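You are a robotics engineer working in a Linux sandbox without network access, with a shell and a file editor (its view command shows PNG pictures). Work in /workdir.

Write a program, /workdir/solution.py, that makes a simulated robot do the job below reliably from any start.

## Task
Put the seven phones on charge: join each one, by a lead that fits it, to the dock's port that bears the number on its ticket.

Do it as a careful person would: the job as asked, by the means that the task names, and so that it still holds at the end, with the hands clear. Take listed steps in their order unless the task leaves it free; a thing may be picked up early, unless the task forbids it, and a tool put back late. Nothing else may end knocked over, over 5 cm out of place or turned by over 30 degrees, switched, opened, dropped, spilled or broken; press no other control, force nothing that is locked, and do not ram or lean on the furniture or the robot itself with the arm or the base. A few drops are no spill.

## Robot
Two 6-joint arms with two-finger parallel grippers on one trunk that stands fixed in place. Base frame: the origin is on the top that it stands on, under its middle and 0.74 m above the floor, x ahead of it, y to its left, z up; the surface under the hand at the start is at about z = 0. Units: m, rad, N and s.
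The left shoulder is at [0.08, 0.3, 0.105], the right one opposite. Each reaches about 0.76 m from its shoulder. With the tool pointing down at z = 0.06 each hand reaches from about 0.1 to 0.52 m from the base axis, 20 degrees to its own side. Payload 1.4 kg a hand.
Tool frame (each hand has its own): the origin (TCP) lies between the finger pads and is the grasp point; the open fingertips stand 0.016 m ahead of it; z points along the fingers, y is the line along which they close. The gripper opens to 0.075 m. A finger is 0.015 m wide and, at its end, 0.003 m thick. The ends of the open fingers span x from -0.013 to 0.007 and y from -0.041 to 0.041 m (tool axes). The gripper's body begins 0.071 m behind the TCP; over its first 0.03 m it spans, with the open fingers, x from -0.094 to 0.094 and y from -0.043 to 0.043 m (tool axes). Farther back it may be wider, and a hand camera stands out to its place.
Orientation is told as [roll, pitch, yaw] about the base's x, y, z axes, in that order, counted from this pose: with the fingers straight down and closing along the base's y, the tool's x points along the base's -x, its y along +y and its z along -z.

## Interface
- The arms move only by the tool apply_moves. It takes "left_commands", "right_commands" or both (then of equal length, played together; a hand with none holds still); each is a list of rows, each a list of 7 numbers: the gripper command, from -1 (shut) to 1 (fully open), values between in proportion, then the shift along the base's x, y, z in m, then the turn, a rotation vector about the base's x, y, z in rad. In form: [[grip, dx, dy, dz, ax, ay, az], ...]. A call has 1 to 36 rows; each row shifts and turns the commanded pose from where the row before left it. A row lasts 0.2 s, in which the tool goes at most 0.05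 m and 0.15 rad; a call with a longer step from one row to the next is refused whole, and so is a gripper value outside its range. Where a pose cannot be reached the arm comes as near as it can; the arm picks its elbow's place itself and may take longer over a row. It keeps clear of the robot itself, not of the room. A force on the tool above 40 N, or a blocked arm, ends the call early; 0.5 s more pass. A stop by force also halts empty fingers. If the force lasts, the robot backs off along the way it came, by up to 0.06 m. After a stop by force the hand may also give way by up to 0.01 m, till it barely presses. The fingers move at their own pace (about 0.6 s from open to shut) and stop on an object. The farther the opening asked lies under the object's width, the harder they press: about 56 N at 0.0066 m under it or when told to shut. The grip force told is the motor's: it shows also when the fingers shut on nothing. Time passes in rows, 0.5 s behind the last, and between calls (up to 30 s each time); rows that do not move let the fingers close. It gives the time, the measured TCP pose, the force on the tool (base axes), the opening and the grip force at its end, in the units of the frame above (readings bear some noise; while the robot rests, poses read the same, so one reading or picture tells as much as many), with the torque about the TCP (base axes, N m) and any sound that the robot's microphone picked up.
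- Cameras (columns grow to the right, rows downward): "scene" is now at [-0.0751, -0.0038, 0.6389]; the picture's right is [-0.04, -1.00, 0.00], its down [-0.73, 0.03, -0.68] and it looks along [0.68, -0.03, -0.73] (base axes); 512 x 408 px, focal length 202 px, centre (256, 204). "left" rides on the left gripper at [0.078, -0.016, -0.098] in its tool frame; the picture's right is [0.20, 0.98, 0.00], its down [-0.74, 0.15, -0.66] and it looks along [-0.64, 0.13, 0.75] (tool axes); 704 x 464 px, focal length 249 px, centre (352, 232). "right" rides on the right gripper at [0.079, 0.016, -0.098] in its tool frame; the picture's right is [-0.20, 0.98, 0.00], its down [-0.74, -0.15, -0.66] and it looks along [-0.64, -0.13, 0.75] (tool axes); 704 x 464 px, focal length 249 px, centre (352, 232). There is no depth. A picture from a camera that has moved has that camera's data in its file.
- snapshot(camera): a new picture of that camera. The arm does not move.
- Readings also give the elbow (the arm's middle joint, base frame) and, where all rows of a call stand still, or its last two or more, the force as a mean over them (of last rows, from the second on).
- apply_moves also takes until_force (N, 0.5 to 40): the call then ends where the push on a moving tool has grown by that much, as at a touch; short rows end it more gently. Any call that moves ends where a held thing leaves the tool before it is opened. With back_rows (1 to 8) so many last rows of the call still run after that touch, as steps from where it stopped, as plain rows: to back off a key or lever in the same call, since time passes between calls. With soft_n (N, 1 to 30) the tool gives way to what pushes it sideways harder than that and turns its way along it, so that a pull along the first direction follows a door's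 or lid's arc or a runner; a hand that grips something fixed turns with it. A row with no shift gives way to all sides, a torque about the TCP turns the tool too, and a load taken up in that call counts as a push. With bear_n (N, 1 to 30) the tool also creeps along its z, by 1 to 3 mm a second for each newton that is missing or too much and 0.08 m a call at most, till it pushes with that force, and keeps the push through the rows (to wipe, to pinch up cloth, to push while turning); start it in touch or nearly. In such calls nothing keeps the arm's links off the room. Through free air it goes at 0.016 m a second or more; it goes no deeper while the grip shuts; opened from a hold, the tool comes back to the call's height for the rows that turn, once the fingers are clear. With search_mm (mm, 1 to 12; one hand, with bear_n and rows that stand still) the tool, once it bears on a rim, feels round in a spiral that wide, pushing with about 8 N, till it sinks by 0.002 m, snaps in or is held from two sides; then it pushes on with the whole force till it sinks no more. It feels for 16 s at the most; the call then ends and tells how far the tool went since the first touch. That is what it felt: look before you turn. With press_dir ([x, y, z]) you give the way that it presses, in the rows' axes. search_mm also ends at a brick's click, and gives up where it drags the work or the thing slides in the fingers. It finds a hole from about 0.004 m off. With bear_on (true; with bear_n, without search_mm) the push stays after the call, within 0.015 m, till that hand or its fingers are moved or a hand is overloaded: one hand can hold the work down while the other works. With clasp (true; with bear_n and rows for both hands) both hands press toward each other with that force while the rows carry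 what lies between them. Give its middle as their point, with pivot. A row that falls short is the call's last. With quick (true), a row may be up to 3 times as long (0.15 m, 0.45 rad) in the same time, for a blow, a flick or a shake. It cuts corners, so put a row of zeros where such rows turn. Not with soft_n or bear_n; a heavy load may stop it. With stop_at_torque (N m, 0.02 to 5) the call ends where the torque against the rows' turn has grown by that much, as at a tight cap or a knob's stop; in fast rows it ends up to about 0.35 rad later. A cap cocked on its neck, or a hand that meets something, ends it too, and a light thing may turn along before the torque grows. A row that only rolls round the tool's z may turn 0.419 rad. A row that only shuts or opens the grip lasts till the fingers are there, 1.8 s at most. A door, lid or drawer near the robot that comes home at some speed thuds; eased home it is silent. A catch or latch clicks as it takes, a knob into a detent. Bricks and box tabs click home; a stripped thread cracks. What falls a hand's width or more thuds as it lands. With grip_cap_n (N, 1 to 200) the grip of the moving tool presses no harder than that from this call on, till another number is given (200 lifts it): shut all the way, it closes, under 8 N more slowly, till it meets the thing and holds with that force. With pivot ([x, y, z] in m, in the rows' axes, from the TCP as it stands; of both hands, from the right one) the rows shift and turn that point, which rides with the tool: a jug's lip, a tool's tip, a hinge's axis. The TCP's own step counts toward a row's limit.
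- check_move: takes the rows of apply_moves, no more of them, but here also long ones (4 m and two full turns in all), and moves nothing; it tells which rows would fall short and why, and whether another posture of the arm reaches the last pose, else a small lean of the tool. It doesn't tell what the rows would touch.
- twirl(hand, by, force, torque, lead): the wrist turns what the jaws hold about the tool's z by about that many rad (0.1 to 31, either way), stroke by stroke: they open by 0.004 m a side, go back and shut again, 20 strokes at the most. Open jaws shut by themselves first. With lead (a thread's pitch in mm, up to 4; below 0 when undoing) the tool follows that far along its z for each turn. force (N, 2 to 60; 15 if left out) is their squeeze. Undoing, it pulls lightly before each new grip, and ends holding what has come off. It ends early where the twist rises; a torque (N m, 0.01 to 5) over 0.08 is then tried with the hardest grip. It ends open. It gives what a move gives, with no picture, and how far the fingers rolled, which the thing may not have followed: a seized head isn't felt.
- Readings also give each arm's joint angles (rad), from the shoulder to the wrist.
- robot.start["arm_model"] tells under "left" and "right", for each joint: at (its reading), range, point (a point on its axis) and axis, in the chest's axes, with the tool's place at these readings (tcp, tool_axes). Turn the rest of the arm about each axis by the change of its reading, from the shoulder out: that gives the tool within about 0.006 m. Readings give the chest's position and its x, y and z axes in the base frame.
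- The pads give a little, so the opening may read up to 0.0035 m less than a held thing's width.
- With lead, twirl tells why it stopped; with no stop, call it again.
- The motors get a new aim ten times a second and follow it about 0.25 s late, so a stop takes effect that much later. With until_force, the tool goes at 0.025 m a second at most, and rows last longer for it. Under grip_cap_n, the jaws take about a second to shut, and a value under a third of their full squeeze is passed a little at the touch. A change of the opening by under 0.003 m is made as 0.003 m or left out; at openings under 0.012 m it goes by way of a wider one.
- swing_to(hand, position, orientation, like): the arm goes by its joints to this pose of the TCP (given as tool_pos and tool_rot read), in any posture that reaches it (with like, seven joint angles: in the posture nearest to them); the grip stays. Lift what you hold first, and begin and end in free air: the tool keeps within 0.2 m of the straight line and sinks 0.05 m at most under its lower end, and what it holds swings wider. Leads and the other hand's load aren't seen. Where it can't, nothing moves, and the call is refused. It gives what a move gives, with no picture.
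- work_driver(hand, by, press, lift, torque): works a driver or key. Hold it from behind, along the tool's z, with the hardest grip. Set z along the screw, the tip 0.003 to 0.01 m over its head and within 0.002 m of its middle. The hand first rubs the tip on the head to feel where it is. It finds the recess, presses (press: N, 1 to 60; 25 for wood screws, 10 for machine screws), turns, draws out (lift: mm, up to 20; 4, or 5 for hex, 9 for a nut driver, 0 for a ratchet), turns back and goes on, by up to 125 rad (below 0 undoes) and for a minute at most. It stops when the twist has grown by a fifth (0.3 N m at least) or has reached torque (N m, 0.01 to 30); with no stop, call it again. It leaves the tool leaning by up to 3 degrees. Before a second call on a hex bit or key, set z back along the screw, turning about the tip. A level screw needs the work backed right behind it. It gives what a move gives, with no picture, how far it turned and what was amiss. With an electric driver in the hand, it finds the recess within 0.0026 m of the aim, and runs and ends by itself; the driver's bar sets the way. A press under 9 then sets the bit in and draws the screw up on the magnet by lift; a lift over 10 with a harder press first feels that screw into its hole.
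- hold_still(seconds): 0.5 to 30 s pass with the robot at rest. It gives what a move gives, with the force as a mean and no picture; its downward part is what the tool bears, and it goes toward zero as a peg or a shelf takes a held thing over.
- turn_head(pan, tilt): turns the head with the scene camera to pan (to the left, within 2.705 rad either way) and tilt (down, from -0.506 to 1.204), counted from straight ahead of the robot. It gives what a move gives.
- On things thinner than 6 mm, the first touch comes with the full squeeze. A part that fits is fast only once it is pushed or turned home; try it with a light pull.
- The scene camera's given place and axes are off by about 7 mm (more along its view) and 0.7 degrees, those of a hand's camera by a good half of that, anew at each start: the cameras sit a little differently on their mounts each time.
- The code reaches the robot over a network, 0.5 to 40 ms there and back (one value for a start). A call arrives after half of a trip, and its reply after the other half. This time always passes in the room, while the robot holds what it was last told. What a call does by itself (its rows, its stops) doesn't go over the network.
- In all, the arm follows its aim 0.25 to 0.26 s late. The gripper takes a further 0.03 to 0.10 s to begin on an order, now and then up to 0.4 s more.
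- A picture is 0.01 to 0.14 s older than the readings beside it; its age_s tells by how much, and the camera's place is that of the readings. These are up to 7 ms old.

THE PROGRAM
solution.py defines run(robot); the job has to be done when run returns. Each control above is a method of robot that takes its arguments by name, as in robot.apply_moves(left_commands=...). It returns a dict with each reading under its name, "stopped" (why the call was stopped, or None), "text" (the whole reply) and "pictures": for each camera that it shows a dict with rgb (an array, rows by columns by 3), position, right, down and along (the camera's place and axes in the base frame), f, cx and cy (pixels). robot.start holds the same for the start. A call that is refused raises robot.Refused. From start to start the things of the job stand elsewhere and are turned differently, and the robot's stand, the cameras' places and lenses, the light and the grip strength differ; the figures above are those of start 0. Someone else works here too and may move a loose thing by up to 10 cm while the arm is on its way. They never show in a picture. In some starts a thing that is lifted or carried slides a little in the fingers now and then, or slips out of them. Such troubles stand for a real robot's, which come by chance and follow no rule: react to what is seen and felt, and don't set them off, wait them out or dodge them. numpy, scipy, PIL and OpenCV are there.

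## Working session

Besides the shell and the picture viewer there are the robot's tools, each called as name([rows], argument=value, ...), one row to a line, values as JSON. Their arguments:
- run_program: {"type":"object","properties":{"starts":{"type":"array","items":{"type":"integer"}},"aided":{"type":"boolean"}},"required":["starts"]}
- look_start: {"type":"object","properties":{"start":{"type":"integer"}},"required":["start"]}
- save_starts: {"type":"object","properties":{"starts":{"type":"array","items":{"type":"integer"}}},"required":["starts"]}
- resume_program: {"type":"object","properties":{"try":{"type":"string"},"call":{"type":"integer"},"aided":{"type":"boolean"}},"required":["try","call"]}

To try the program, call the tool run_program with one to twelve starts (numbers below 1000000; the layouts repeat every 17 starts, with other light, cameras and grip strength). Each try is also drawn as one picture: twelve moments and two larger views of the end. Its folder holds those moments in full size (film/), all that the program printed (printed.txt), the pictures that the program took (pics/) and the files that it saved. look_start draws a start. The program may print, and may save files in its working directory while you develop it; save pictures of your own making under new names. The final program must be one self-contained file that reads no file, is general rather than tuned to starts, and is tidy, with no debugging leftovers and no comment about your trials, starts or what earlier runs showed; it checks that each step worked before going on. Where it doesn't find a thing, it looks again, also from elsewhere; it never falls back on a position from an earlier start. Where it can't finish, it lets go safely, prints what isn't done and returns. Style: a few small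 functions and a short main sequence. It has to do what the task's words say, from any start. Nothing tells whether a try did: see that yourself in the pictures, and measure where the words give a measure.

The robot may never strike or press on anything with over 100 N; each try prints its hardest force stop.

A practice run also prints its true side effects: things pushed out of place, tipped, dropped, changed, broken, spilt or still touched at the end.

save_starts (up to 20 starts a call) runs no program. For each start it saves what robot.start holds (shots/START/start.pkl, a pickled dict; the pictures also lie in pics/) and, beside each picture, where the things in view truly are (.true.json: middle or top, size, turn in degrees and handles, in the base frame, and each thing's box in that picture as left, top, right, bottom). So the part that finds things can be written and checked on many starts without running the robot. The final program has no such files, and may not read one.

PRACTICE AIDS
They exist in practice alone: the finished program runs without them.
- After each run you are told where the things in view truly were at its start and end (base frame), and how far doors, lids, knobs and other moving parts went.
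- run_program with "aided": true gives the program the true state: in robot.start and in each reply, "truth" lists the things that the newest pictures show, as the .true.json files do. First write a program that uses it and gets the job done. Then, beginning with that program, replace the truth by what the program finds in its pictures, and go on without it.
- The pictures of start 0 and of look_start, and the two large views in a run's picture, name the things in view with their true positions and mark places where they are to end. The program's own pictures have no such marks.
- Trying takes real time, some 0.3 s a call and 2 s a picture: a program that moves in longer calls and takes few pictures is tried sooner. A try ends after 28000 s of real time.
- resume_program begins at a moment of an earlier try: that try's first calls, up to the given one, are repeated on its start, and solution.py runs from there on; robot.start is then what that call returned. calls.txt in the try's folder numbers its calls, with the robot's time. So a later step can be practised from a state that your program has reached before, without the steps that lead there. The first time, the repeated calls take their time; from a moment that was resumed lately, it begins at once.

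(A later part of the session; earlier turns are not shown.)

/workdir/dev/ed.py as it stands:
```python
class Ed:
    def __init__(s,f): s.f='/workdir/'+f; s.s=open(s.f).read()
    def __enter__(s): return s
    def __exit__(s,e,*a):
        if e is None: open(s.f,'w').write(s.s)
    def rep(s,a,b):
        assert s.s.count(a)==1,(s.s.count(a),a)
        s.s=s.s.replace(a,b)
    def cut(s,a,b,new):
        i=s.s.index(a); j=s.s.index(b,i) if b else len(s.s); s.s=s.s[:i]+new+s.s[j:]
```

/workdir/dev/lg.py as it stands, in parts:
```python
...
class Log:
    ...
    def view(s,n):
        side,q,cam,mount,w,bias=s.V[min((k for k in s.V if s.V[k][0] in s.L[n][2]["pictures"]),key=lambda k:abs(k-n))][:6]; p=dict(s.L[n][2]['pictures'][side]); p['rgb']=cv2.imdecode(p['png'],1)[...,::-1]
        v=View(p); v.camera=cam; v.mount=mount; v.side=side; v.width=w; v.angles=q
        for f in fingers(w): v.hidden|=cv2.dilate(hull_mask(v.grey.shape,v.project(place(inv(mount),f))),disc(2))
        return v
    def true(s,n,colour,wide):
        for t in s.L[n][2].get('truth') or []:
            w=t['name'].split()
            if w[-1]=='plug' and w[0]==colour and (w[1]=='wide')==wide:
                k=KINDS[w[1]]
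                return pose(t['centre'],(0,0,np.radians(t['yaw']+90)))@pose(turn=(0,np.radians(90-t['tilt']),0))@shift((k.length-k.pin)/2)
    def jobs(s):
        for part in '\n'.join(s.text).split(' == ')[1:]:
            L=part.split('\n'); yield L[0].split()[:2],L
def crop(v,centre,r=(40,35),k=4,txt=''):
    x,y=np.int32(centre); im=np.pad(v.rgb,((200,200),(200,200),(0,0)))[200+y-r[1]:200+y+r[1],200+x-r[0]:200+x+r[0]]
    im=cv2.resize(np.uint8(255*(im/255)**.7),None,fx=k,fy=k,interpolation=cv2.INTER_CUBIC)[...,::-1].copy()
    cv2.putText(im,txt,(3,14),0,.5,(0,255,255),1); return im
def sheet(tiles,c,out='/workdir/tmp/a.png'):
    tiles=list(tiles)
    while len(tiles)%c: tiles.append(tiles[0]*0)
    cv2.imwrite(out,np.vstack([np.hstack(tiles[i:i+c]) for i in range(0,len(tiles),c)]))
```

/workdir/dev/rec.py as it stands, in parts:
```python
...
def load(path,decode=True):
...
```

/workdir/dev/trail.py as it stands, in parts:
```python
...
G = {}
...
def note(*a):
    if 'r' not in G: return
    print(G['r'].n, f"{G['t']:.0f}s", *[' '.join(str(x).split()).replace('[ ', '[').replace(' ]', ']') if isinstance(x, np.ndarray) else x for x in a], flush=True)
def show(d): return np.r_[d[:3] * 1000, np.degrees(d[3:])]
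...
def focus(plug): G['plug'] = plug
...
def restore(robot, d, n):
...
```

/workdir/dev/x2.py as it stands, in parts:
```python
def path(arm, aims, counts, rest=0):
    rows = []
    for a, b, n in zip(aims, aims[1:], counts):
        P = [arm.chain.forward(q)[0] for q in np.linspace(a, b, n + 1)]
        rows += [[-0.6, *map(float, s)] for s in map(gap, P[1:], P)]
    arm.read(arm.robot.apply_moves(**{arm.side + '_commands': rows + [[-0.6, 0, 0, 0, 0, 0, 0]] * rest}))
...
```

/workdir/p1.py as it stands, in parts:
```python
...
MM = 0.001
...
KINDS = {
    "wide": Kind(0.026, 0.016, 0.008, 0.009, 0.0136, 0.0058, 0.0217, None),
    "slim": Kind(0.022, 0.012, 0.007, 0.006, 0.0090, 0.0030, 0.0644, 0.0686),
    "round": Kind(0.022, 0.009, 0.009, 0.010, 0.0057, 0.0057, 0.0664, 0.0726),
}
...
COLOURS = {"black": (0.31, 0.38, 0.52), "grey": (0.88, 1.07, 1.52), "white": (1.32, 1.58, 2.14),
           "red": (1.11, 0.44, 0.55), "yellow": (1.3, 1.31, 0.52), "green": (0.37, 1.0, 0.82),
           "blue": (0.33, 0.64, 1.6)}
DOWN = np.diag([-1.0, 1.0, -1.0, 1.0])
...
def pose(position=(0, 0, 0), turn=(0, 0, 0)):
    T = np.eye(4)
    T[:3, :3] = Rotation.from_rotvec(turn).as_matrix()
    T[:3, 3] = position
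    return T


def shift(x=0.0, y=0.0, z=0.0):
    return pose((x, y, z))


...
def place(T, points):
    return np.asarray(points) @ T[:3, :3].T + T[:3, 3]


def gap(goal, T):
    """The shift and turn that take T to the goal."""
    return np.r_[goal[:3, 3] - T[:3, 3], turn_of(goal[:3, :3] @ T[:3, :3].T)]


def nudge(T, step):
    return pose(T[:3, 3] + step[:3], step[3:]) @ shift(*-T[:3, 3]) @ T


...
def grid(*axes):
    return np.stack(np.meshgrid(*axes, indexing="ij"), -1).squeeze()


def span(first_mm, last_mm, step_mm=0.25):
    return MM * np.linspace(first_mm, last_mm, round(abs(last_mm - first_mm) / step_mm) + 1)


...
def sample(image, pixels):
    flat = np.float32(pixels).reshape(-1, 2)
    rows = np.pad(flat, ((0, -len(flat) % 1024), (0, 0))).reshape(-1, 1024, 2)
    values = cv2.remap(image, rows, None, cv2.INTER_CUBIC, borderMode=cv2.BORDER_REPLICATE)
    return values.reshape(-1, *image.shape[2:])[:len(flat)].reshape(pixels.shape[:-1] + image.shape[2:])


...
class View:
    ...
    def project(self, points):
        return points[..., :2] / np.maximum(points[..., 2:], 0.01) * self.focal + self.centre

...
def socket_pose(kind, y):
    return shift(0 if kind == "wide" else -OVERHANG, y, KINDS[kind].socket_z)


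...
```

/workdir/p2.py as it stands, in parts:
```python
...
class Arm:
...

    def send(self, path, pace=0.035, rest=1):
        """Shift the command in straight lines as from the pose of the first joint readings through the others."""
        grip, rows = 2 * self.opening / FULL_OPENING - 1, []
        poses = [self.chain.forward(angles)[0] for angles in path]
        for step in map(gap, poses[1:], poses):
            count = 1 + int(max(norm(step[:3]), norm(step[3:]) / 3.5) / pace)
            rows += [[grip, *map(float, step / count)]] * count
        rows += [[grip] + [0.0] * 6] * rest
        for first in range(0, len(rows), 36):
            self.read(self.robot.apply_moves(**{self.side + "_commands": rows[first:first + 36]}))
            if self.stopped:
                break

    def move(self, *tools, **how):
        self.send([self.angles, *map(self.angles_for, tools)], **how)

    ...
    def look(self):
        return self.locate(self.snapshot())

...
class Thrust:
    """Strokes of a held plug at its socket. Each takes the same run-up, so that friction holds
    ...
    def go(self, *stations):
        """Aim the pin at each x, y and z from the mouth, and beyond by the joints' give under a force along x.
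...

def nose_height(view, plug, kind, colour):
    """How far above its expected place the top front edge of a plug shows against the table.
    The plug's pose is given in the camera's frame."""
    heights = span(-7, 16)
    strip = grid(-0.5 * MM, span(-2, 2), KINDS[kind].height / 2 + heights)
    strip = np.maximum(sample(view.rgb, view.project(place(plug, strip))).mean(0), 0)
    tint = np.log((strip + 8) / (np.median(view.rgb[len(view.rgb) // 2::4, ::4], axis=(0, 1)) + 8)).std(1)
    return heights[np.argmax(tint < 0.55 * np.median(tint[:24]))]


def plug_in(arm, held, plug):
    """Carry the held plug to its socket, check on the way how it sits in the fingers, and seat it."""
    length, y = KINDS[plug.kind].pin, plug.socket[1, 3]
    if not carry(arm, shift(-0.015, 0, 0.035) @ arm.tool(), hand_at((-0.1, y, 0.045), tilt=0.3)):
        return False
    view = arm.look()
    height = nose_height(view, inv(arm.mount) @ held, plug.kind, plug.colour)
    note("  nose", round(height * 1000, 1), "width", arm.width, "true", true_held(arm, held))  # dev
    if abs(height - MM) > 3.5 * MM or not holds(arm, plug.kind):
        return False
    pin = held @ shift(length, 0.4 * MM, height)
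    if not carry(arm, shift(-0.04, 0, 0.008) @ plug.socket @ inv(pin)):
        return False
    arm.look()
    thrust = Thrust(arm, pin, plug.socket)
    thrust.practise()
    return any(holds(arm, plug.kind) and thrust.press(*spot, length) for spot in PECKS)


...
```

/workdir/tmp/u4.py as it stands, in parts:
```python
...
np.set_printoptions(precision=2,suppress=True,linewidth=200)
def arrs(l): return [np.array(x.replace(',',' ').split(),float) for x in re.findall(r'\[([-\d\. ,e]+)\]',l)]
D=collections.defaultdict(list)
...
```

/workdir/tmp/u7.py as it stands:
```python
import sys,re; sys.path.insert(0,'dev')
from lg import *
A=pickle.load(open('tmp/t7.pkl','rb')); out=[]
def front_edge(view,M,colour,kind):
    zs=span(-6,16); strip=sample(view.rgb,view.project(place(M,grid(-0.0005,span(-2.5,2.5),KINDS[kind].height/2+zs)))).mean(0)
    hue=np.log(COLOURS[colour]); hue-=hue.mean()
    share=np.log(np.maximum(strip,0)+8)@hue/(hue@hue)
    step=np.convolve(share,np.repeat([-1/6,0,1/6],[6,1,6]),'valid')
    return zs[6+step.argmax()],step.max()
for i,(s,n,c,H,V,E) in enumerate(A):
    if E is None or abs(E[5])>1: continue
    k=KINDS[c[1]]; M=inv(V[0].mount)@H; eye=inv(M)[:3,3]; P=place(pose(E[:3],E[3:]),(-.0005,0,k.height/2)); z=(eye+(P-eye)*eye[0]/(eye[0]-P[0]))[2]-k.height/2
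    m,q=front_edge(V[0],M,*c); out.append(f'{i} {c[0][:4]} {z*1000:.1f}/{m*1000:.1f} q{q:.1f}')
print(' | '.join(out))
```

```bash
cd /workdir; grep -v -E ' look | saw |^$' runs/016_start0/printed.txt | sed -E 's/ +/ /g' | cut -c1-150 | head -60;  grep -E '==|SEAT|nose|!!|END|lay' runs/016_start9/printed.txt
```

```text
3 4s dock [456 0 0]
11 12s mount left [-7.1 -3. 5.2 0. 0. -0.]
11 12s wide search
20 36s mount right [2.2 0.8 -0. 0. -0. -0.]
20 36s ['slim', 'slim', 'round', 'slim', 'slim', 'round', 'slim'] [0.2 0.3 -0. 0.1 -0.2 -0.1 -0.3]
22 49s == yellow wide try 1 [-91 -161 17] to [0 -132 0] ('right', 0, 0.72, True)
29 64s held [15.6 -1. -29.1 -0.2 41.5 -0.1] width 0.0148 tip z 0.0035
30 65s lag [1.7 0. 6.8 0.2 -0.4 -0.1]
31 66s lag [1.5 2.1 5.5 0.4 -0.1 0.1]
32 67s lag [2.6 2.6 5.4 0.7 -0. -0.2]
33 67s nose 0.5 width 0.0148 true None
34 69s lag [0. -1.5 1.1 -0.2 -0.5 0.5]
37 71s go [-10. 0. 0. 0.] [-13.1 0.8 -0.3 -0.1 -0.2 0.3] true None [-1.4 -0.4 -0.2]
39 72s go [-6. 0. 0. 0.] [-4. 1. 4.2 0.1 -0.5 0.3] true None [-2.7 -1.3 -0.8]
41 74s go [-5. 0. 0. 0.] [-5.8 0.2 -1.2 -0.1 0.2 0.2] true None [-0.9 0. -0.9]
43 76s go [3. 0. 0. 2.] [0.8 1.2 0. -0.1 0.6 0.4] true None [-4.9 -0.4 0.]
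45 78s go [2.8 0. 0. 6.] [1.6 1. -0. -0.1 0.7 0.5] true None [-9.1 -1.6 0.2]
47 79s go [3.6 0. 0. 10.] [3.2 0.9 -0. -0.1 0.4 0.3] true None [-8.3 0.2 1.]
49 80s go [5.2 0. 0. 13.] [4.2 0.9 -0.1 0.1 0.4 0.4] true None [-17.9 -0.9 0.1]
50 82s !! right heard: snap
51 82s go [6.2 0. 0. 16.] [8.4 0.8 0. 0.3 -0.2 0.1] true None [-16.2 -1.1 -0.4]
53 86s go [8.4 0. 0. 1.6] [8.1 0.8 -0.1 0. 0.5 0.3] true None [-2.7 0.6 1.9]
53 86s SEATED yellow wide
57 90s == yellow round try 1 [-32 -217 -5] to [-13 -176 0] ('right', 0, 0.72, True)
64 98s held [13.9 1. -26.4 -0.1 41.9 0.4] width 0.0081 tip z 0.003
65 99s lag [2.7 1.8 7.4 0.4 -0.9 -0.1]
66 100s lag [1.2 4.5 4.7 0.9 -0.4 0.3]
67 101s lag [0.9 3.6 3.8 0.8 -0.3 0.6]
68 101s nose 0.8 width 0.0078 true None
69 103s lag [1.3 -3.8 0.6 -0.2 -1.1 0.]
72 105s go [-10. 0. 0. 0.] [-12.7 -0.2 -1.7 -0.5 -0.2 0.7] true None [-1.1 0.1 -0.5]
74 106s go [-6. 0. 0. 0.] [-5. 1.4 1.9 -0. -0.5 0.2] true None [-1.7 0.1 -0.7]
76 108s go [-5. 0. 0. 0.] [-5.7 -1.2 -2.1 -0.2 0.5 -0.2] true None [-2.1 -0.3 -0.6]
78 110s go [3. 0. 0. 2.] [1. 1. 0.1 0.2 0.4 0.4] true None [-2.6 0.9 2.]
80 112s go [3. 0. 0. 6.] [2.1 0.8 0.1 0.3 0.5 0.3] true None [-8.2 0.1 -0.9]
82 113s go [4.1 0. 0. 10.] [3.6 0.9 0.1 0.1 0.2 0.3] true None [-11.2 -0.3 -2.8]
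84 115s go [5.6 0. 0. 13.] [4.3 0.9 0.1 0.1 0.2 0.4] true None [-13.5 -0.2 -0.5]
85 116s !! right heard: snap
86 116s go [6.3 0. 0. 16.] [8.9 0.9 0.1 0.2 -0.4 0.1] true None [-13.5 0. 1.7]
88 120s go [8.9 0. 0. 1.6] [8.7 0.7 0.1 0.1 0.5 0.3] true None [-4.1 1.1 0.7]
88 120s SEATED yellow round
93 125s == white wide try 1 [-142 253 -7] to [0 220 0] ('left', 0, 0.72, True)
98 133s !! left stopped in row 2 (left hand): the force on the tool passed its limit at 40 N (the readings are from after the stop); the commanded pos
100 134s held [16.8 -0.6 -33.1 0.1 41. 0.2] width 0.0148 tip z 0.0059
101 135s lag [-0. -1. 3.9 -0.1 -0.3 0.1]
102 136s lag [-0.5 -1.6 1.3 -0.1 0.3 0.2]
103 137s lag [0.2 -2.5 1.7 -0.3 0.1 0.1]
104 138s lag [-0.5 -2.4 1.3 -0.3 0.2 0.1]
105 138s nose 2.3 width 0.0148 true [-4.2 1.6 2.4 -0.4 -0.2 0.9]
106 140s lag [1. 2.1 1.2 0.5 -0.9 -0.1]
109 142s go [-10. 0. 0. 0.] [-13.2 0.6 -0.4 0.2 -0. -0.1] true [-16.7 1.6 0.3 0. 0. 1.] [-1.4 0.7 0.1]
111 143s go [-6. 0. 0. 0.] [-5.7 -1.7 2.8 0.1 -0.4 -0.2] true [-9.7 -0.4 3.3 0. 0. 1.] [-1. 0.3 -1.1]
113 144s go [-5. 0. 0. 0.] [-4.2 -0.7 -1.6 0.2 -0. -0.2] true [-7.7 0.6 -0.7 0. 0. 1.] [-0.9 0.6 -0.2]
115 146s go [3. 0. 0. 2.] [4. 0.7 -0.5 -0.1 0.2 0.] true [0.3 1.6 -0. -0. 1. 1.] [-4.3 -0.2 -0.6]
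117 148s go [6. 0. 0. 6.] [6. -0.2 -0.5 -0.2 0.2 -0.1] true [2.3 0.6 -0. -0. 1. 1.] [-10.3 0.4 -1.1]
119 150s go [8. 0. 0. 10.] [8.2 -0.5 -0.6 -0.1 0.2 -0.2] true [4.3 0.6 -0. -0. 1. 1.] [-15.5 1.6 0.4]
121 151s go [9. 0. 0. 13.] [8.5 -0.4 -0.6 -0.1 0.3 -0.2] true [4.3 0.6 -0. -0. 1. 1.] [-14.4 -0.2 1.8]
122 153s !! left heard: snap
122 153s !! left stopped in row 4 (left hand): the arm was blocked; the commanded pose is now the measured one
123 153s go [9. 0. 0. 16.] [11.8 -0.2 -0.5 -0.3 0.1 -0.1] true [8.3 0.6 -0. -0. 1. 1.] [0.7 -1. -0.8]
23 54s == white wide try 1 [-100 312 5] to [0 308 0] ('left', 0, 0.72, True)
34 65s   nose 2.0 width 0.0149 true [-0.8 1.2 1.4 -0.8 -0.6 1.1]
51 80s !! left heard: snap
54 84s SEATED white wide
59 91s == blue slim try 1 [-101 -27 -17] to [-13 0 0] ('right', 0, 0.72, True)
70 104s   nose 0.8 width 0.0112 true [-0.1 -0.3 0.3 -0.2 -1. 0.3]
95 125s !! right heard: snap
98 129s SEATED blue slim
102 133s == yellow round try 1 [-118 -137 -10] to [-13 -176 0] ('right', 0, 0.72, True)
113 146s   nose -3.8 width 0.008 true None
114 147s   lay [-105 -177 0]
121 155s == yellow round try 2 [-86 -178 0] to [-13 -176 0] ('right', 0, 0.72, True)
131 167s   nose -2.3 width 0.008 true None
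148 182s !! right stopped in row 4 (right hand): the arm was blocked; the commanded pose is now the measured one
156 189s !! right heard: snap
159 193s SEATED yellow round
172 210s END 3 
```

```bash
cd /workdir && grep -E ' go |!!|held' runs/016_start9/printed.txt | sed -E 's/ +/ /g' | cut -c1-130 | grep -v -E 'go \[-' ; cat > tmp/u9.py <<'E'
import sys,re; sys.path.insert(0,'dev')
from lg import *
L=Log('016_start0'); tiles=[]
for n in (96,98,99): print(n,np.array(L.L[n][1]['left_commands'])[:,1:4].sum(0)*1000,L.L[n][2]['left_tool_pos'],L.L[n][2]['left_wrist_force'])
for n in (95,97,100): print(n,show(gap(L.true(n,'white',True),np.eye(4)))); tiles.append(crop(L.view(n),(352,260),(110,80),2,str(n)))
print(*[l for l in L.text if l[:3] in ('93 ','95 ','97 ','100') and ('look' in l or 'white' in l)],sep='\n')
L=Log('016_start9')
for n in (109,113,131): tiles.append(crop(L.view(n),(352,260),(55,40),4,str(n)))
sheet(tiles,3)
E
python tmp/u9.py
```

```text
30 62s held [15.2 -0. -30.4 0.2 42.1 -0.1] width 0.0149 tip z 0.0045
44 74s go [3. 0. 0. 2.] [1.1 -0.6 -0.8 0.1 0.3 -0.3] true [1.3 0.4 0.6 0. -1. 0.] [-2.8 -0.3 1.7]
46 75s go [3.1 0. 0. 6.] [2.2 -0.5 -0.7 0.1 0. -0.2] true [2.3 0.4 0.6 0. -1. 0.] [-8.8 0.3 -1.1]
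48 77s go [4.2 0. 0. 10.] [3.5 -0.3 -0.7 0.3 0.1 -0.2] true [3.3 0.4 0.6 0. -1. 0.] [-12.7 1.5 0.2]
50 78s go [5.5 0. 0. 13.] [4.4 -0.3 -0.7 0.3 -0. -0.3] true [4.3 0.4 0.6 0. -1. 0.] [-13.8 0.7 -1.1]
51 80s !! left heard: snap
52 80s go [6.4 0. 0. 16.] [9. -0.2 -0.6 0.1 -0.7 -0.2] true [9.3 0.4 0.9 0. -2. 0.] [-16.9 -1. 2.4]
54 84s go [9. 0. 0. 1.6] [8.3 -0.1 -0.6 0.2 0.2 -0.4] true [9.3 0.4 0.6 0. -1. 0.] [-1.5 -0.6 2.3]
66 100s held [12.6 -1.5 -28. -0. 41.8 -0.2] width 0.0112 tip z 0.004
80 112s go [3. 0. 0. 2.] [-0.1 -0.7 -2.4 -0.3 0.6 0.1] true [-0.2 -0.6 -1.6 0. 1. 0.] [-3.9 -1. -0.7]
82 113s go [1.9 0. 0. 6.] [-0.1 -0.8 -2.4 -0.5 0.5 0.2] true [-0.2 -0.6 -1.6 0. 1. 0.] [-8. -0.9 0.1]
84 115s go [1.9 0. 0. 10.] [-0.1 -0.8 -2.4 -0.5 0.4 0.1] true [-0.2 -0.6 -1.6 0. 1. 0.] [-10.5 -0.4 -0.5]
88 120s go [3. 0. 0. 2.] [0.3 -0.1 -1. -0.1 0.4 0.3] true [-0.2 -0.3 -0.4 0. 0. 1.] [-5.3 -0.8 0.9]
90 121s go [2.3 0. 0. 6.] [0.9 -0.1 -0.9 -0.1 0.3 0.4] true [0.8 -0.3 -0.4 0. 0. 1.] [-5.2 1.3 1.]
92 122s go [2.9 0. 0. 10.] [1.4 -0.1 -1. -0.1 0.1 0.1] true [0.8 -0.6 -0.4 0. 0. 0.] [-10.2 0. 0.7]
94 124s go [3.4 0. 0. 13.] [3. 0.4 -1. -0.2 -0. 0.1] true [2.8 0.4 -0.2 0. -1. 0.] [-13.1 -0.7 0.1]
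95 125s !! right heard: snap
96 125s go [5. 0. 0. 16.] [6.5 0.4 -1. -0.2 -0.7 -0.3] true [5.8 0.4 -0.2 0. -1. 0.] [-13.9 1.2 0.7]
98 129s go [6.5 0. 0. 1.6] [6.1 0.7 -1. -0.1 -0. 0.2] true [5.8 0.4 -0.2 0. -1. 0.] [-1.8 0.3 -0.2]
109 142s held [13.2 -0.3 -26.7 -0.1 41.6 0.2] width 0.008 tip z 0.0038
128 164s held [12.4 0.3 -26.1 0.1 42.3 0.2] width 0.008 tip z 0.0037
141 176s go [3. 0. 0. 2.] [-0.1 0.3 -2.8 0. 1. 0.2] true None [-0.5 0.8 1.1]
143 177s go [1.9 0. 0. 6.] [1.1 0.5 -2.8 0.2 0.6 0.2] true None [-3.3 -0.8 -1.8]
145 179s go [3.1 0. 0. 10.] [2.4 0.4 -2.9 0.3 0.4 0.2] true None [-8.3 0.8 -2.2]
147 180s go [4.4 0. 0. 13.] [3.5 0.4 -3. 0.3 0.3 0.3] true None [-14.3 0.5 -4.2]
148 182s !! right stopped in row 4 (right hand): the arm was blocked; the commanded pose is now the measured one
149 182s go [5.5 0. 0. 16.] [0.1 0.4 -2.7 0.2 1.3 0.3] true None [-1.8 0.5 1.]
151 184s go [3. 0. 0. 2.] [-0.5 0.4 -4.6 0.5 0.6 -0.] true None [-7.7 -0.3 1.1]
153 186s go [1.5 0. 0. 6.] [1.6 0.5 -3. 0.6 0.2 -0.2] true None [-6.7 -0.2 -4.2]
155 188s go [3.6 0. 0. 10.] [3.7 0.5 -3.2 0.6 -0.1 -0.1] true None [-16.9 -0.3 -1.1]
156 189s !! right heard: snap
157 189s go [5.7 0. 0. 13.] [8.1 0.5 -3.4 0.6 -0.5 -0.1] true None [-16.9 0.9 -0.5]
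159 193s go [8.1 0. 0. 1.3] [7.6 0.5 -3.3 0.6 0.3 -0.2] true None [-4.3 -1.2 -0.1]
96 [  1.9   2.9 -22.8] [0.2844, 0.243, 0.0359] [1.0, -0.1, 0.9]
98 [ -0.2  -0.8 -14.3] [0.2838, 0.2434, 0.0276] [-0.5, -0.7, -0.7]
99 [0. 0. 0.] [0.2838, 0.2432, 0.0277] [-0.1, -0.1, 0.0]
95 [314.5 243.3   4.    0.    0.   -5. ]
97 [314.5 243.3   4.    0.    0.   -5. ]
100 [314.5 245.3   4.    0.    0.   -5. ]
93 125s   look left 0.89 [-0.5 -0.9 -0.3 0.1 -0.1 0.1]
93 125s     saw white wide [-142 253 -7] -67 236 [1.7 -0.2 -1.9] [1. 0.9 0.]
93 125s     saw white slim [-146 214 -5] -84 234 [1.3 -0.6 0.4] [1. 1. 0.]
93 125s == white wide try 1 [-142 253 -7] to [0 220 0] ('left', 0, 0.72, True)
95 130s   look left 0.85 [0.7 -0.4 -1.2 0.1 0.2 -0.1]
95 130s     saw white wide [-137 253 -7] -52 168 [6.6 0.1 -1.9] [1. 1. 0.]
95 130s     saw white slim [-142 211 -7] -63 168 [5.5 -2.8 -1.9] [1. 1. 0.]
97 132s   look left 0.85 [-0.1 0. -0.3 0. -0. -0.]
100 134s   look left 0.85 [-0.1 -0.1 -0.3 -0. -0. -0.]
```

View /workdir/tmp/a.png

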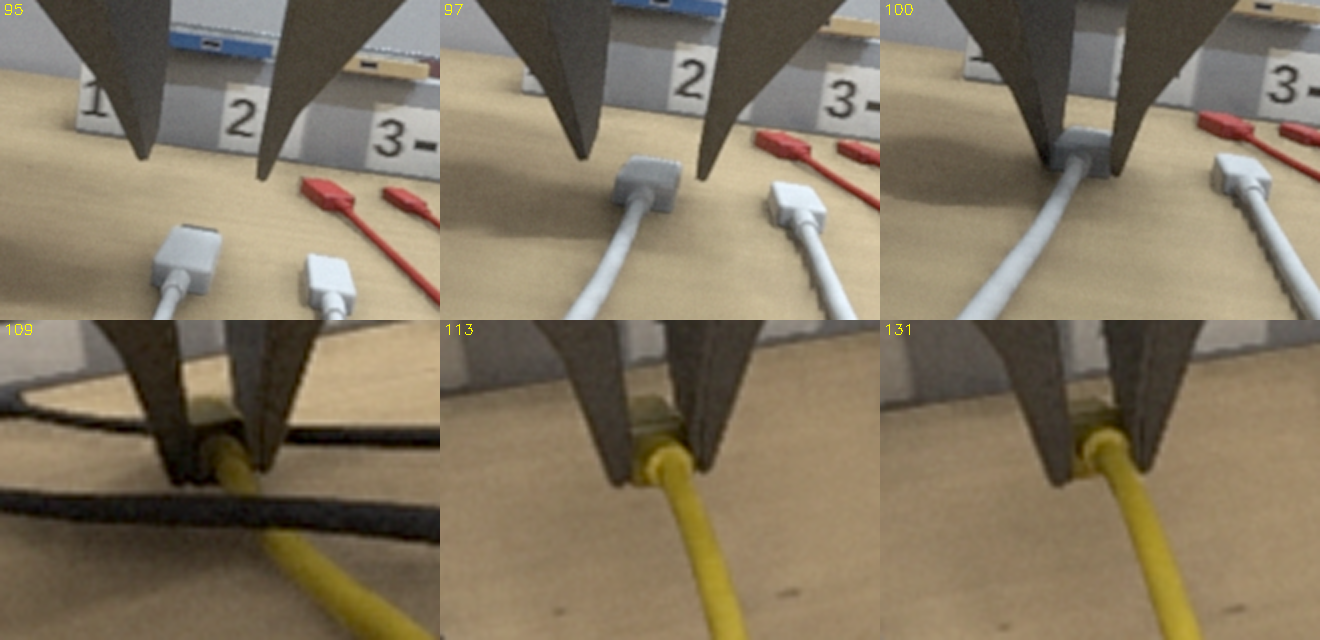

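```bash
cd /workdir && cat > tmp/v1.py <<'E'
import sys,re,glob; sys.path.insert(0,'dev')
from lg import *
for d in sorted(sum([glob.glob(f'runs/{a}_start*') for a in sys.argv[1:]],[])):
  L=load(f'{d}/log.pkl',False); st=L[0][2]
  for side in ('left','right'):
    rd=lambda r:pose(r[side+'_tool_pos'],Rotation.from_euler('xyz',r[side+'_tool_rot']).as_rotvec())@DOWN
    C=shift(0,0,.006)@rd(st); out=[]; M=C
    for n,(nm,k,r) in enumerate(L):
        if nm!='apply_moves' or side+'_commands' not in k: continue
        rows=k[side+'_commands']; m=re.search(r'(stopped in|can:) row (\d+)',r['text'])
        for row in rows[:int(m.group(2)) if m else None]: C=nudge(C,np.array(row[1:]))
        g=gap(C,M if m else rd(r))
        if norm(g[:3])>0.055 and 'reach' not in r['text']: out.append(f"{n}:{norm(g[:3])*1000:.0f}/{norm(g[3:]):.2f}"+('*' if 'snap' in r['text'] else '')+(f"B{m.group(2)}of{len(rows)}" if 'blocked' in r['text'] else 'F' if m else ''))
        M=rd(r)
        if m: C=M
    print(d,side,*out)
E
python tmp/v1.py 016 013 014
cat > tmp/v2.py <<'E'
import sys,re,glob; sys.path.insert(0,'dev')
from lg import *
def arrs(l): return [np.array(x.replace(',',' ').split(),float) for x in re.findall(r'\[([-\d\. ,e]+)\]',l)]
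A=[]
for d in sorted(sum([glob.glob(f'runs/{a}_start*') for a in sys.argv[1:]],[])):
    L=Log(d[5:])
    for (c,k),lines in L.jobs():
        H=None; cur=None
        for l in lines:
            if ' held ' in l: v=arrs(l)[0]; H=DOWN@pose(v[:3]*(MM,0,MM),(0,np.radians(v[4]),0))
            if ' nose ' in l:
                n=int(l.split()[0]); V=L.view(n); M=inv(V.mount)@H; a=arrs(l); z=None
                if a: eye=inv(M)[:3,3]; E=a[0]; P=place(pose(E[:3]*MM,np.radians(E[3:])),(-.0005,0,KINDS[k].height/2)); z=(eye+(P-eye)*eye[0]/(eye[0]-P[0]))[2]-KINDS[k].height/2
                V.rgb=np.uint8(V.rgb); V.grey=V.hidden=None
                cur=dict(d=d[5:],n=n,c=c,k=k,V=V,M=M,z=z,E=a[0] if a else None,used=float(l.split()[3]),hole=None); A.append(cur)
            if ' go ' in l: last=arrs(l)[1]
            if 'SEATED' in l and cur: cur['hole']=cur['used']-last[2]
pickle.dump(A,open('tmp/v2.pkl','wb')); print(len(A))
E
python tmp/v2.py 016; cat > tmp/v3.py <<'E'
import sys,re,glob; sys.path.insert(0,'dev')
from lg import *
np.set_printoptions(precision=0,linewidth=200)
for a in pickle.load(open('tmp/v2.pkl','rb')):
    view=a['V']; view.rgb=np.float32(view.rgb); heights=span(-5,8,.5)
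    strip=sample(view.rgb,view.project(place(a['M'],grid(-0.5*MM,span(-2,2),KINDS[a['k']].height/2+heights)))).mean(0)
    r=np.log((strip+8)/(np.median(view.rgb[232::4,::4],axis=(0,1))+8))
    print(a['c'],a['k'],a['z'] and round(a['z']*1000,1),a['hole']); print(*np.int32(r.std(1)*100)); print(*np.int32(np.exp(r.mean(1))*100))
E
python tmp/v3.py
```

```text
runs/013_start13 left 34:69/0.02 35:71/0.03
runs/013_start13 right
runs/014_start13 left 76:60/0.22 78:71/0.27 80:83/0.31 82:94/0.35 84:106/0.40 86:117/0.45 88:129/0.49B2of2
runs/014_start13 right
runs/016_start0 left 118:75/0.27 120:98/0.35 122:120/0.43*B4of4
runs/016_start0 right 46:72/0.25 48:93/0.33 50:111/0.39* 81:73/0.25 83:93/0.33 85:111/0.39*
runs/016_start9 left 47:77/0.26 49:99/0.34 51:118/0.40*
runs/016_start9 right 83:67/0.24 91:66/0.23 93:82/0.30 95:99/0.36* 144:80/0.27 146:101/0.35 148:123/0.42B4of4 154:73/0.25 156:92/0.32*
7
yellow wide None 0.6
11 16 18 13 10 10 11 12 12 14 13 5 1 1 1 2 1 1 1 1 2 1 1 0 2 2 5
69 54 46 48 51 52 52 54 55 53 56 73 89 90 88 86 86 87 84 79 76 73 71 71 69 56 45
yellow round None 0.7000000000000001
16 8 4 5 6 4 4 4 5 7 7 5 1 1 0 0 0 0 0 0 1 3 4 7 10 12 13
30 36 40 37 34 37 39 41 42 42 43 48 57 63 61 59 57 55 54 53 53 49 41 38 42 48 51
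white wide 1.4 2.8
17 17 17 18 19 18 18 18 17 17 17 17 17 14 11 6 2 0 1 1 1 0 0 1 1 0 1
76 79 76 65 53 51 53 54 56 59 62 64 64 63 67 75 80 79 78 78 78 77 75 71 69 70 72
white wide 1.2 2.6
16 16 17 17 16 16 16 16 16 16 16 16 15 11 7 4 1 1 2 3 2 2 2 2 2 2 0
74 73 74 66 48 45 51 53 54 56 57 59 61 62 68 81 86 85 83 80 80 80 80 77 73 71 72
blue slim 0.2 1.8
57 50 41 38 43 46 41 39 40 42 39 32 17 8 5 1 0 1 0 0 1 1 1 0 1 3 4
29 35 49 54 42 34 38 41 41 41 41 39 53 88 111 107 101 98 97 92 85 78 75 76 78 73 55
yellow round None None
17 12 4 2 2 5 3 2 2 3 4 6 6 4 0 2 1 1 1 1 2 4 5 9 12 14 15
29 30 36 43 39 31 34 38 40 40 42 42 44 47 56 61 58 56 54 54 55 54 47 43 47 54 60
yellow round None 1.0
25 28 26 20 18 13 6 5 7 3 1 3 4 1 1 1 1 2 4 8 11 13 14 14 13 13 13
30 26 25 25 24 26 31 32 31 37 43 41 41 48 55 56 56 57 53 45 45 50 57 58 57 58 59
```

```bash
cd /workdir && PYTHONPATH=dev python - <<'E'
from ed import Ed
with Ed('p2.py') as e:
    e.cut('def nose_height','def plug_in','''def nose_height(view, plug, kind, colour):
    """How far above its expected place the top front edge of a plug shows against the table.
    The plug's pose is given in the camera's frame."""
    heights = span(-9, 19)
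    strip = sample(view.rgb, view.project(place(plug, grid(0, span(-2, 2), KINDS[kind].height / 2 + heights))))
    table = np.median(view.rgb[len(view.rgb) // 2::4, ::4], axis=(0, 1))
    shades = np.log((np.maximum(strip.mean(0), 0) + 8) / (table + 8))
    windows = np.lib.stride_tricks.sliding_window_view(shades, 25, axis=0)
    step = (windows[..., 8:12].mean(2) - windows[..., 13:17].mean(2)) @ np.log(0.55 * np.array(COLOURS[colour]))
    bare = 1 / (1 + (windows[..., 16:].std(1).mean(1) / 0.04) ** 4)
    return heights[12 + np.argmax(step * bare * (1 + np.exp(-(heights[12:-12] / MM - 1) ** 2 / 12)))]


''')
    e.rep('def send(self, path, pace=0.035, rest=1):','def send(self, path, pace=0.035, rest=1, **how):')
    e.rep('rows[first:first + 36]}))','rows[first:first + 36]}, **how))')
E
bash build.sh; cat > tmp/v3.py <<'E'
import sys,re,glob; sys.path.insert(0,'dev')
from lg import *
out=[]
for i,a in enumerate(pickle.load(open('tmp/v2.pkl','rb'))):
    view=a['V']; view.rgb=np.float32(view.rgb)
    out.append(f"{i} {a['c'][:4]} {a['k'][0]} {nose_height(view,a['M'],a['k'],a['c'])*1000:.1f}"+(f" t{a['z']*1000:.1f}" if a['z'] else '')+(f" h{a['hole']:.1f}" if a['hole'] else ''))
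print(' | '.join(out))
E
python tmp/v3.py; sed -i 's/m,q=front_edge(V\[0\],M,\*c)/m,q=nose_height(V[0],M,c[1],c[0]),0/; s/ q{q:.1f}//' tmp/u7.py; python tmp/u7.py
cat > dev/x3.py <<'E'
def run(robot):
    robot, job = restore(robot, '016_start0', 113); arm = job.arms[0]; plug = job.wide['white']; focus(plug)
    socket = socket_pose('wide', 0.22); pin = G['held'] @ shift(0.005, 0.0006, 0.0028); arm.look(); send = arm.send
    for how in (dict(quick=True), dict(until_force=40), dict(soft_n=30), dict(stop_at_torque=5)):
        arm.send = send; arm.move(shift(-0.02) @ socket @ inv(pin)); arm.look(); t = Thrust(arm, pin, socket); t.go((-0.02, 0, 0.008, 0), (0.003, 0, 0.008, 2)); t.go((0.002, 0, 0.008, 6), (0.002, 0, 0.008, 10))
        arm.send = lambda *a, **k: send(*a, **k, **how); note('MODE', how)
        for f in (13, 15, 17, 19, 22):
            try: t.go((0.002, 0, 0.008, f))
            except robot.Refused as e: note('refused', e); break
            if arm.stopped: break
        arm.send = send
        if not arm.stopped: t.go(*((0, 0, 0.008, f * s) for s in (0.7, 0.4, 0.1)))
    print('\n' * 3000)
E
cat p1.py p2.py dev/trail.py dev/x3.py > solution.py
```

```text
0 yell w 0.2 h0.6 | 1 yell r 0.5 h0.7 | 2 whit w 2.3 t1.4 h2.8 | 3 whit w 2.0 t1.2 h2.6 | 4 blue s 1.0 t0.2 h1.8 | 5 yell r 1.5 | 6 yell r -0.5 h1.0
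0 grey 1.2/-4.5 | 1 red 1.2/0.8 | 2 blue 0.5/0.2 | 5 whit 3.5/2.8 | 6 yell 0.7/0.0 | 7 grey 2.1/1.8 | 8 whit 0.5/-1.2 | 9 blac 1.4/1.5 | 10 blac 1.2/0.8 | 12 whit 3.2/4.2 | 13 grey 1.1/-5.8 | 15 blac 1.1/5.5 | 16 blue 1.3/1.8 | 17 red 0.9/0.5 | 18 grey 10.1/9.8 | 20 blac 1.2/1.0 | 21 blue 1.5/13.0 | 22 grey 5.3/4.5 | 25 whit 1.0/0.8 | 26 red 2.4/2.0 | 27 whit 0.4/0.2 | 28 blue 0.7/11.8 | 29 red 0.1/-4.8 | 30 blac 1.3/1.2 | 32 grey 1.8/1.8 | 33 whit 1.9/1.5 | 34 grey 6.5/7.5 | 36 grey 6.9/10.5 | 38 blue 0.4/0.8 | 39 whit 0.0/15.2 | 40 whit 1.0/0.2 | 41 blue 0.6/0.8 | 42 whit 0.4/-0.2 | 43 grey 1.0/3.0 | 45 yell 0.2/0.0 | 46 blac 1.7/1.2 | 47 whit 1.8/1.8 | 48 red 0.5/0.5 | 49 grey 1.2/4.0 | 50 yell 1.2/1.2
```

resume_program(try="016_start0", call=113, aided=true)

```text
start 0: the program ran to its end; ended at 185 s after 46 calls; force stops 1, the hardest at 40 N; side effects: cd white a is still touched; picture: runs/017_start0/film.png
truly, at the start (base frame, m): white dock lead middle [0.201, 0.233, 0.002]; white wide plug middle [0.306, 0.244, 0.004], turned -95.0 degrees; white slim plug middle [0.303, 0.205, 0.004], turned -95.0 degrees; red dock lead middle [0.295, 0.15, 0.002]; red wide plug middle [0.392, 0.191, 0.004], turned -75.0 degrees; red slim plug middle [0.402, 0.152, 0.004], turned -78.0 degrees; grey dock lead middle [0.301, 0.078, 0.002]; grey wide plug middle [0.402, 0.095, 0.004], turned -88.0 degrees; grey round plug middle [0.409, 0.058, 0.005], turned -96.0 degrees; blue dock lead middle [0.285, -0.004, 0.003]; blue wide plug middle [0.389, 0.017, 0.004], turned -90.0 degrees; blue slim plug middle [0.39, -0.023, 0.004], turned -90.0 degrees; black dock lead middle [0.235, -0.04, 0.002]; black wide plug middle [0.336, -0.009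, 0.004], turned -84.0 degrees; yellow dock lead middle [0.279, -0.236, 0.003]; yellow wide plug middle [0.359, -0.172, 0.004], turned -71.0 degrees
truly, at the end (base frame, m): white dock lead middle [0.305, 0.226, 0.009]; white wide plug middle [0.433, 0.208, 0.026], turned -90.0 degrees; white slim plug middle [0.359, 0.191, 0.004], turned -77.0 degrees; red dock lead middle [0.295, 0.15, 0.002]; red wide plug middle [0.392, 0.191, 0.004], turned -75.0 degrees; red slim plug middle [0.402, 0.152, 0.004], turned -78.0 degrees; grey dock lead middle [0.301, 0.078, 0.002]; grey wide plug middle [0.402, 0.095, 0.004], turned -88.0 degrees; grey round plug middle [0.409, 0.058, 0.005], turned -96.0 degrees; blue dock lead middle [0.285, -0.004, 0.003]; blue wide plug middle [0.389, 0.017, 0.004], turned -90.0 degrees; blue slim plug middle [0.39, -0.023, 0.004], turned -90.0 degrees; black dock lead middle [0.235, -0.04, 0.002]; black wide plug middle [0.336, -0.009, 0.004], turned -84.0 degrees; black slim plug middle [0.341, -0.049, 0.004], turned -84.0 degrees; yellow dock lead middle [0.345, -0.151, 0.022]
```

```bash
cd /workdir && grep -E ' go |!!|MODE|refused' runs/017_start0/printed.txt | sed -E 's/ +/ /g' | cut -c1-130
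```

```text
6 149s go [3. 0. 8. 2.] [-0.4 -2.1 9.6 -0.3 -0.4 -0.1] true [-0.7 -1.4 10.3 0. 0. 1.] [-1.3 -0.8 -0.4]
8 151s go [2. 0. 8. 10.] [-0.1 -2.2 9.5 -0.3 -0.2 -0.3] true [0.3 -1.4 10.3 0. 0. 1.] [-13.1 2.9 -1.1]
8 151s MODE {'quick': True}
10 153s go [2. 0. 8. 13.] [-0.2 -2.2 9.5 -0.4 -0.3 -0.2] true [0.3 -1.4 10.3 0. 0. 1.] [-13.4 1.8 -1.]
12 154s go [2. 0. 8. 15.] [-0.1 -2.1 9.5 -0.4 -0.3 -0.3] true [0.3 -1.4 10.3 0. 0. 1.] [-14.7 0.1 -2.2]
13 156s !! left stopped in row 3 (left hand): the arm was blocked; the commanded pose is now the measured one
14 156s go [2. 0. 8. 17.] [-11.6 -1.1 1.8 -0.1 2.7 -0.8] true [-9.7 -0.7 2.4 0. 3. 0.] [-0.2 -0.7 0.4]
18 159s go [3. 0. 8. 2.] [-0.3 -4.5 8.6 0.1 -0.5 -0.6] true [-0.7 -3.7 9.3 0. 0. 0.] [-6.2 0.5 -0.2]
20 162s go [2. 0. 8. 10.] [-0.2 -4.5 8.5 0.2 -0.5 -0.8] true [0.3 -3.7 9.3 0. 0. 0.] [-7.3 0. 3.]
20 162s MODE {'until_force': 40}
22 163s go [2. 0. 8. 13.] [-0.3 -4.6 8.4 0.2 -0.3 -0.7] true [0.3 -3.7 9.3 0. 0. 0.] [-15.4 0.5 0.2]
24 165s go [2. 0. 8. 15.] [-0.3 -4.6 8.4 0.2 -0.3 -0.7] true [0.3 -3.7 9.3 0. 0. 0.] [-15.8 0.5 -0.1]
25 166s !! left stopped in row 3 (left hand): the arm was blocked; the commanded pose is now the measured one
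26 166s go [2. 0. 8. 17.] [-13.7 -2.8 -0.7 0.8 3.1 -1.2] true [-11.7 -2.7 0.4 0. 3. 0.] [-0.2 0.1 0.4]
30 170s go [3. 0. 8. 2.] [-0.3 -1. 9.3 -0.1 -0.1 -0.1] true [-0.7 -0.4 10.3 0. 0. 1.] [-4. 1. 2.6]
32 172s go [2. 0. 8. 10.] [-0.2 -1.1 9.5 0. -0.1 -0.1] true [0.3 -0.7 10.3 0. 0. 0.] [-7.7 0.9 0.7]
32 172s MODE {'soft_n': 30}
34 174s go [2. 0. 8. 13.] [-0.1 -1.2 9.4 0.1 -0.3 -0.2] true [0.3 -0.7 10.3 0. 0. 0.] [-13.9 0.8 -0.6]
36 175s go [2. 0. 8. 15.] [-0.1 -1.3 9.4 0.1 -0.3 -0.1] true [0.3 -0.7 10.3 0. 0. 0.] [-19.6 0.4 -0.9]
37 177s !! left stopped in row 3 (left hand): the arm was blocked; the commanded pose is now the measured one
38 177s go [2. 0. 8. 17.] [-11.3 -0. 2. 0.5 2.6 -0.5] true [-9.7 0.3 3.4 0. 3. 0.] [-0.1 -0.5 0.3]
42 180s go [3. 0. 8. 2.] [-0.2 -3. 9.3 0. -0.1 -0.3] true [0.3 -2.7 10.3 0. 0. 0.] [-8.8 0.7 1.]
44 183s go [2. 0. 8. 10.] [-0.1 -3. 9.5 0. -0.3 -0.4] true [0.3 -2.7 10.3 0. 0. 0.] [-10.5 -0.1 0.7]
44 183s MODE {'stop_at_torque': 5}
45 185s !! left stopped in row 4 (left hand): the arm was blocked; the commanded pose is now the measured one
46 185s go [2. 0. 8. 13.] [-10.1 -2. 2.2 0.5 2.3 -0.8] true [-8.7 -1.7 3.7 0. 2. 0.] [-0.3 0.2 0.4]
```

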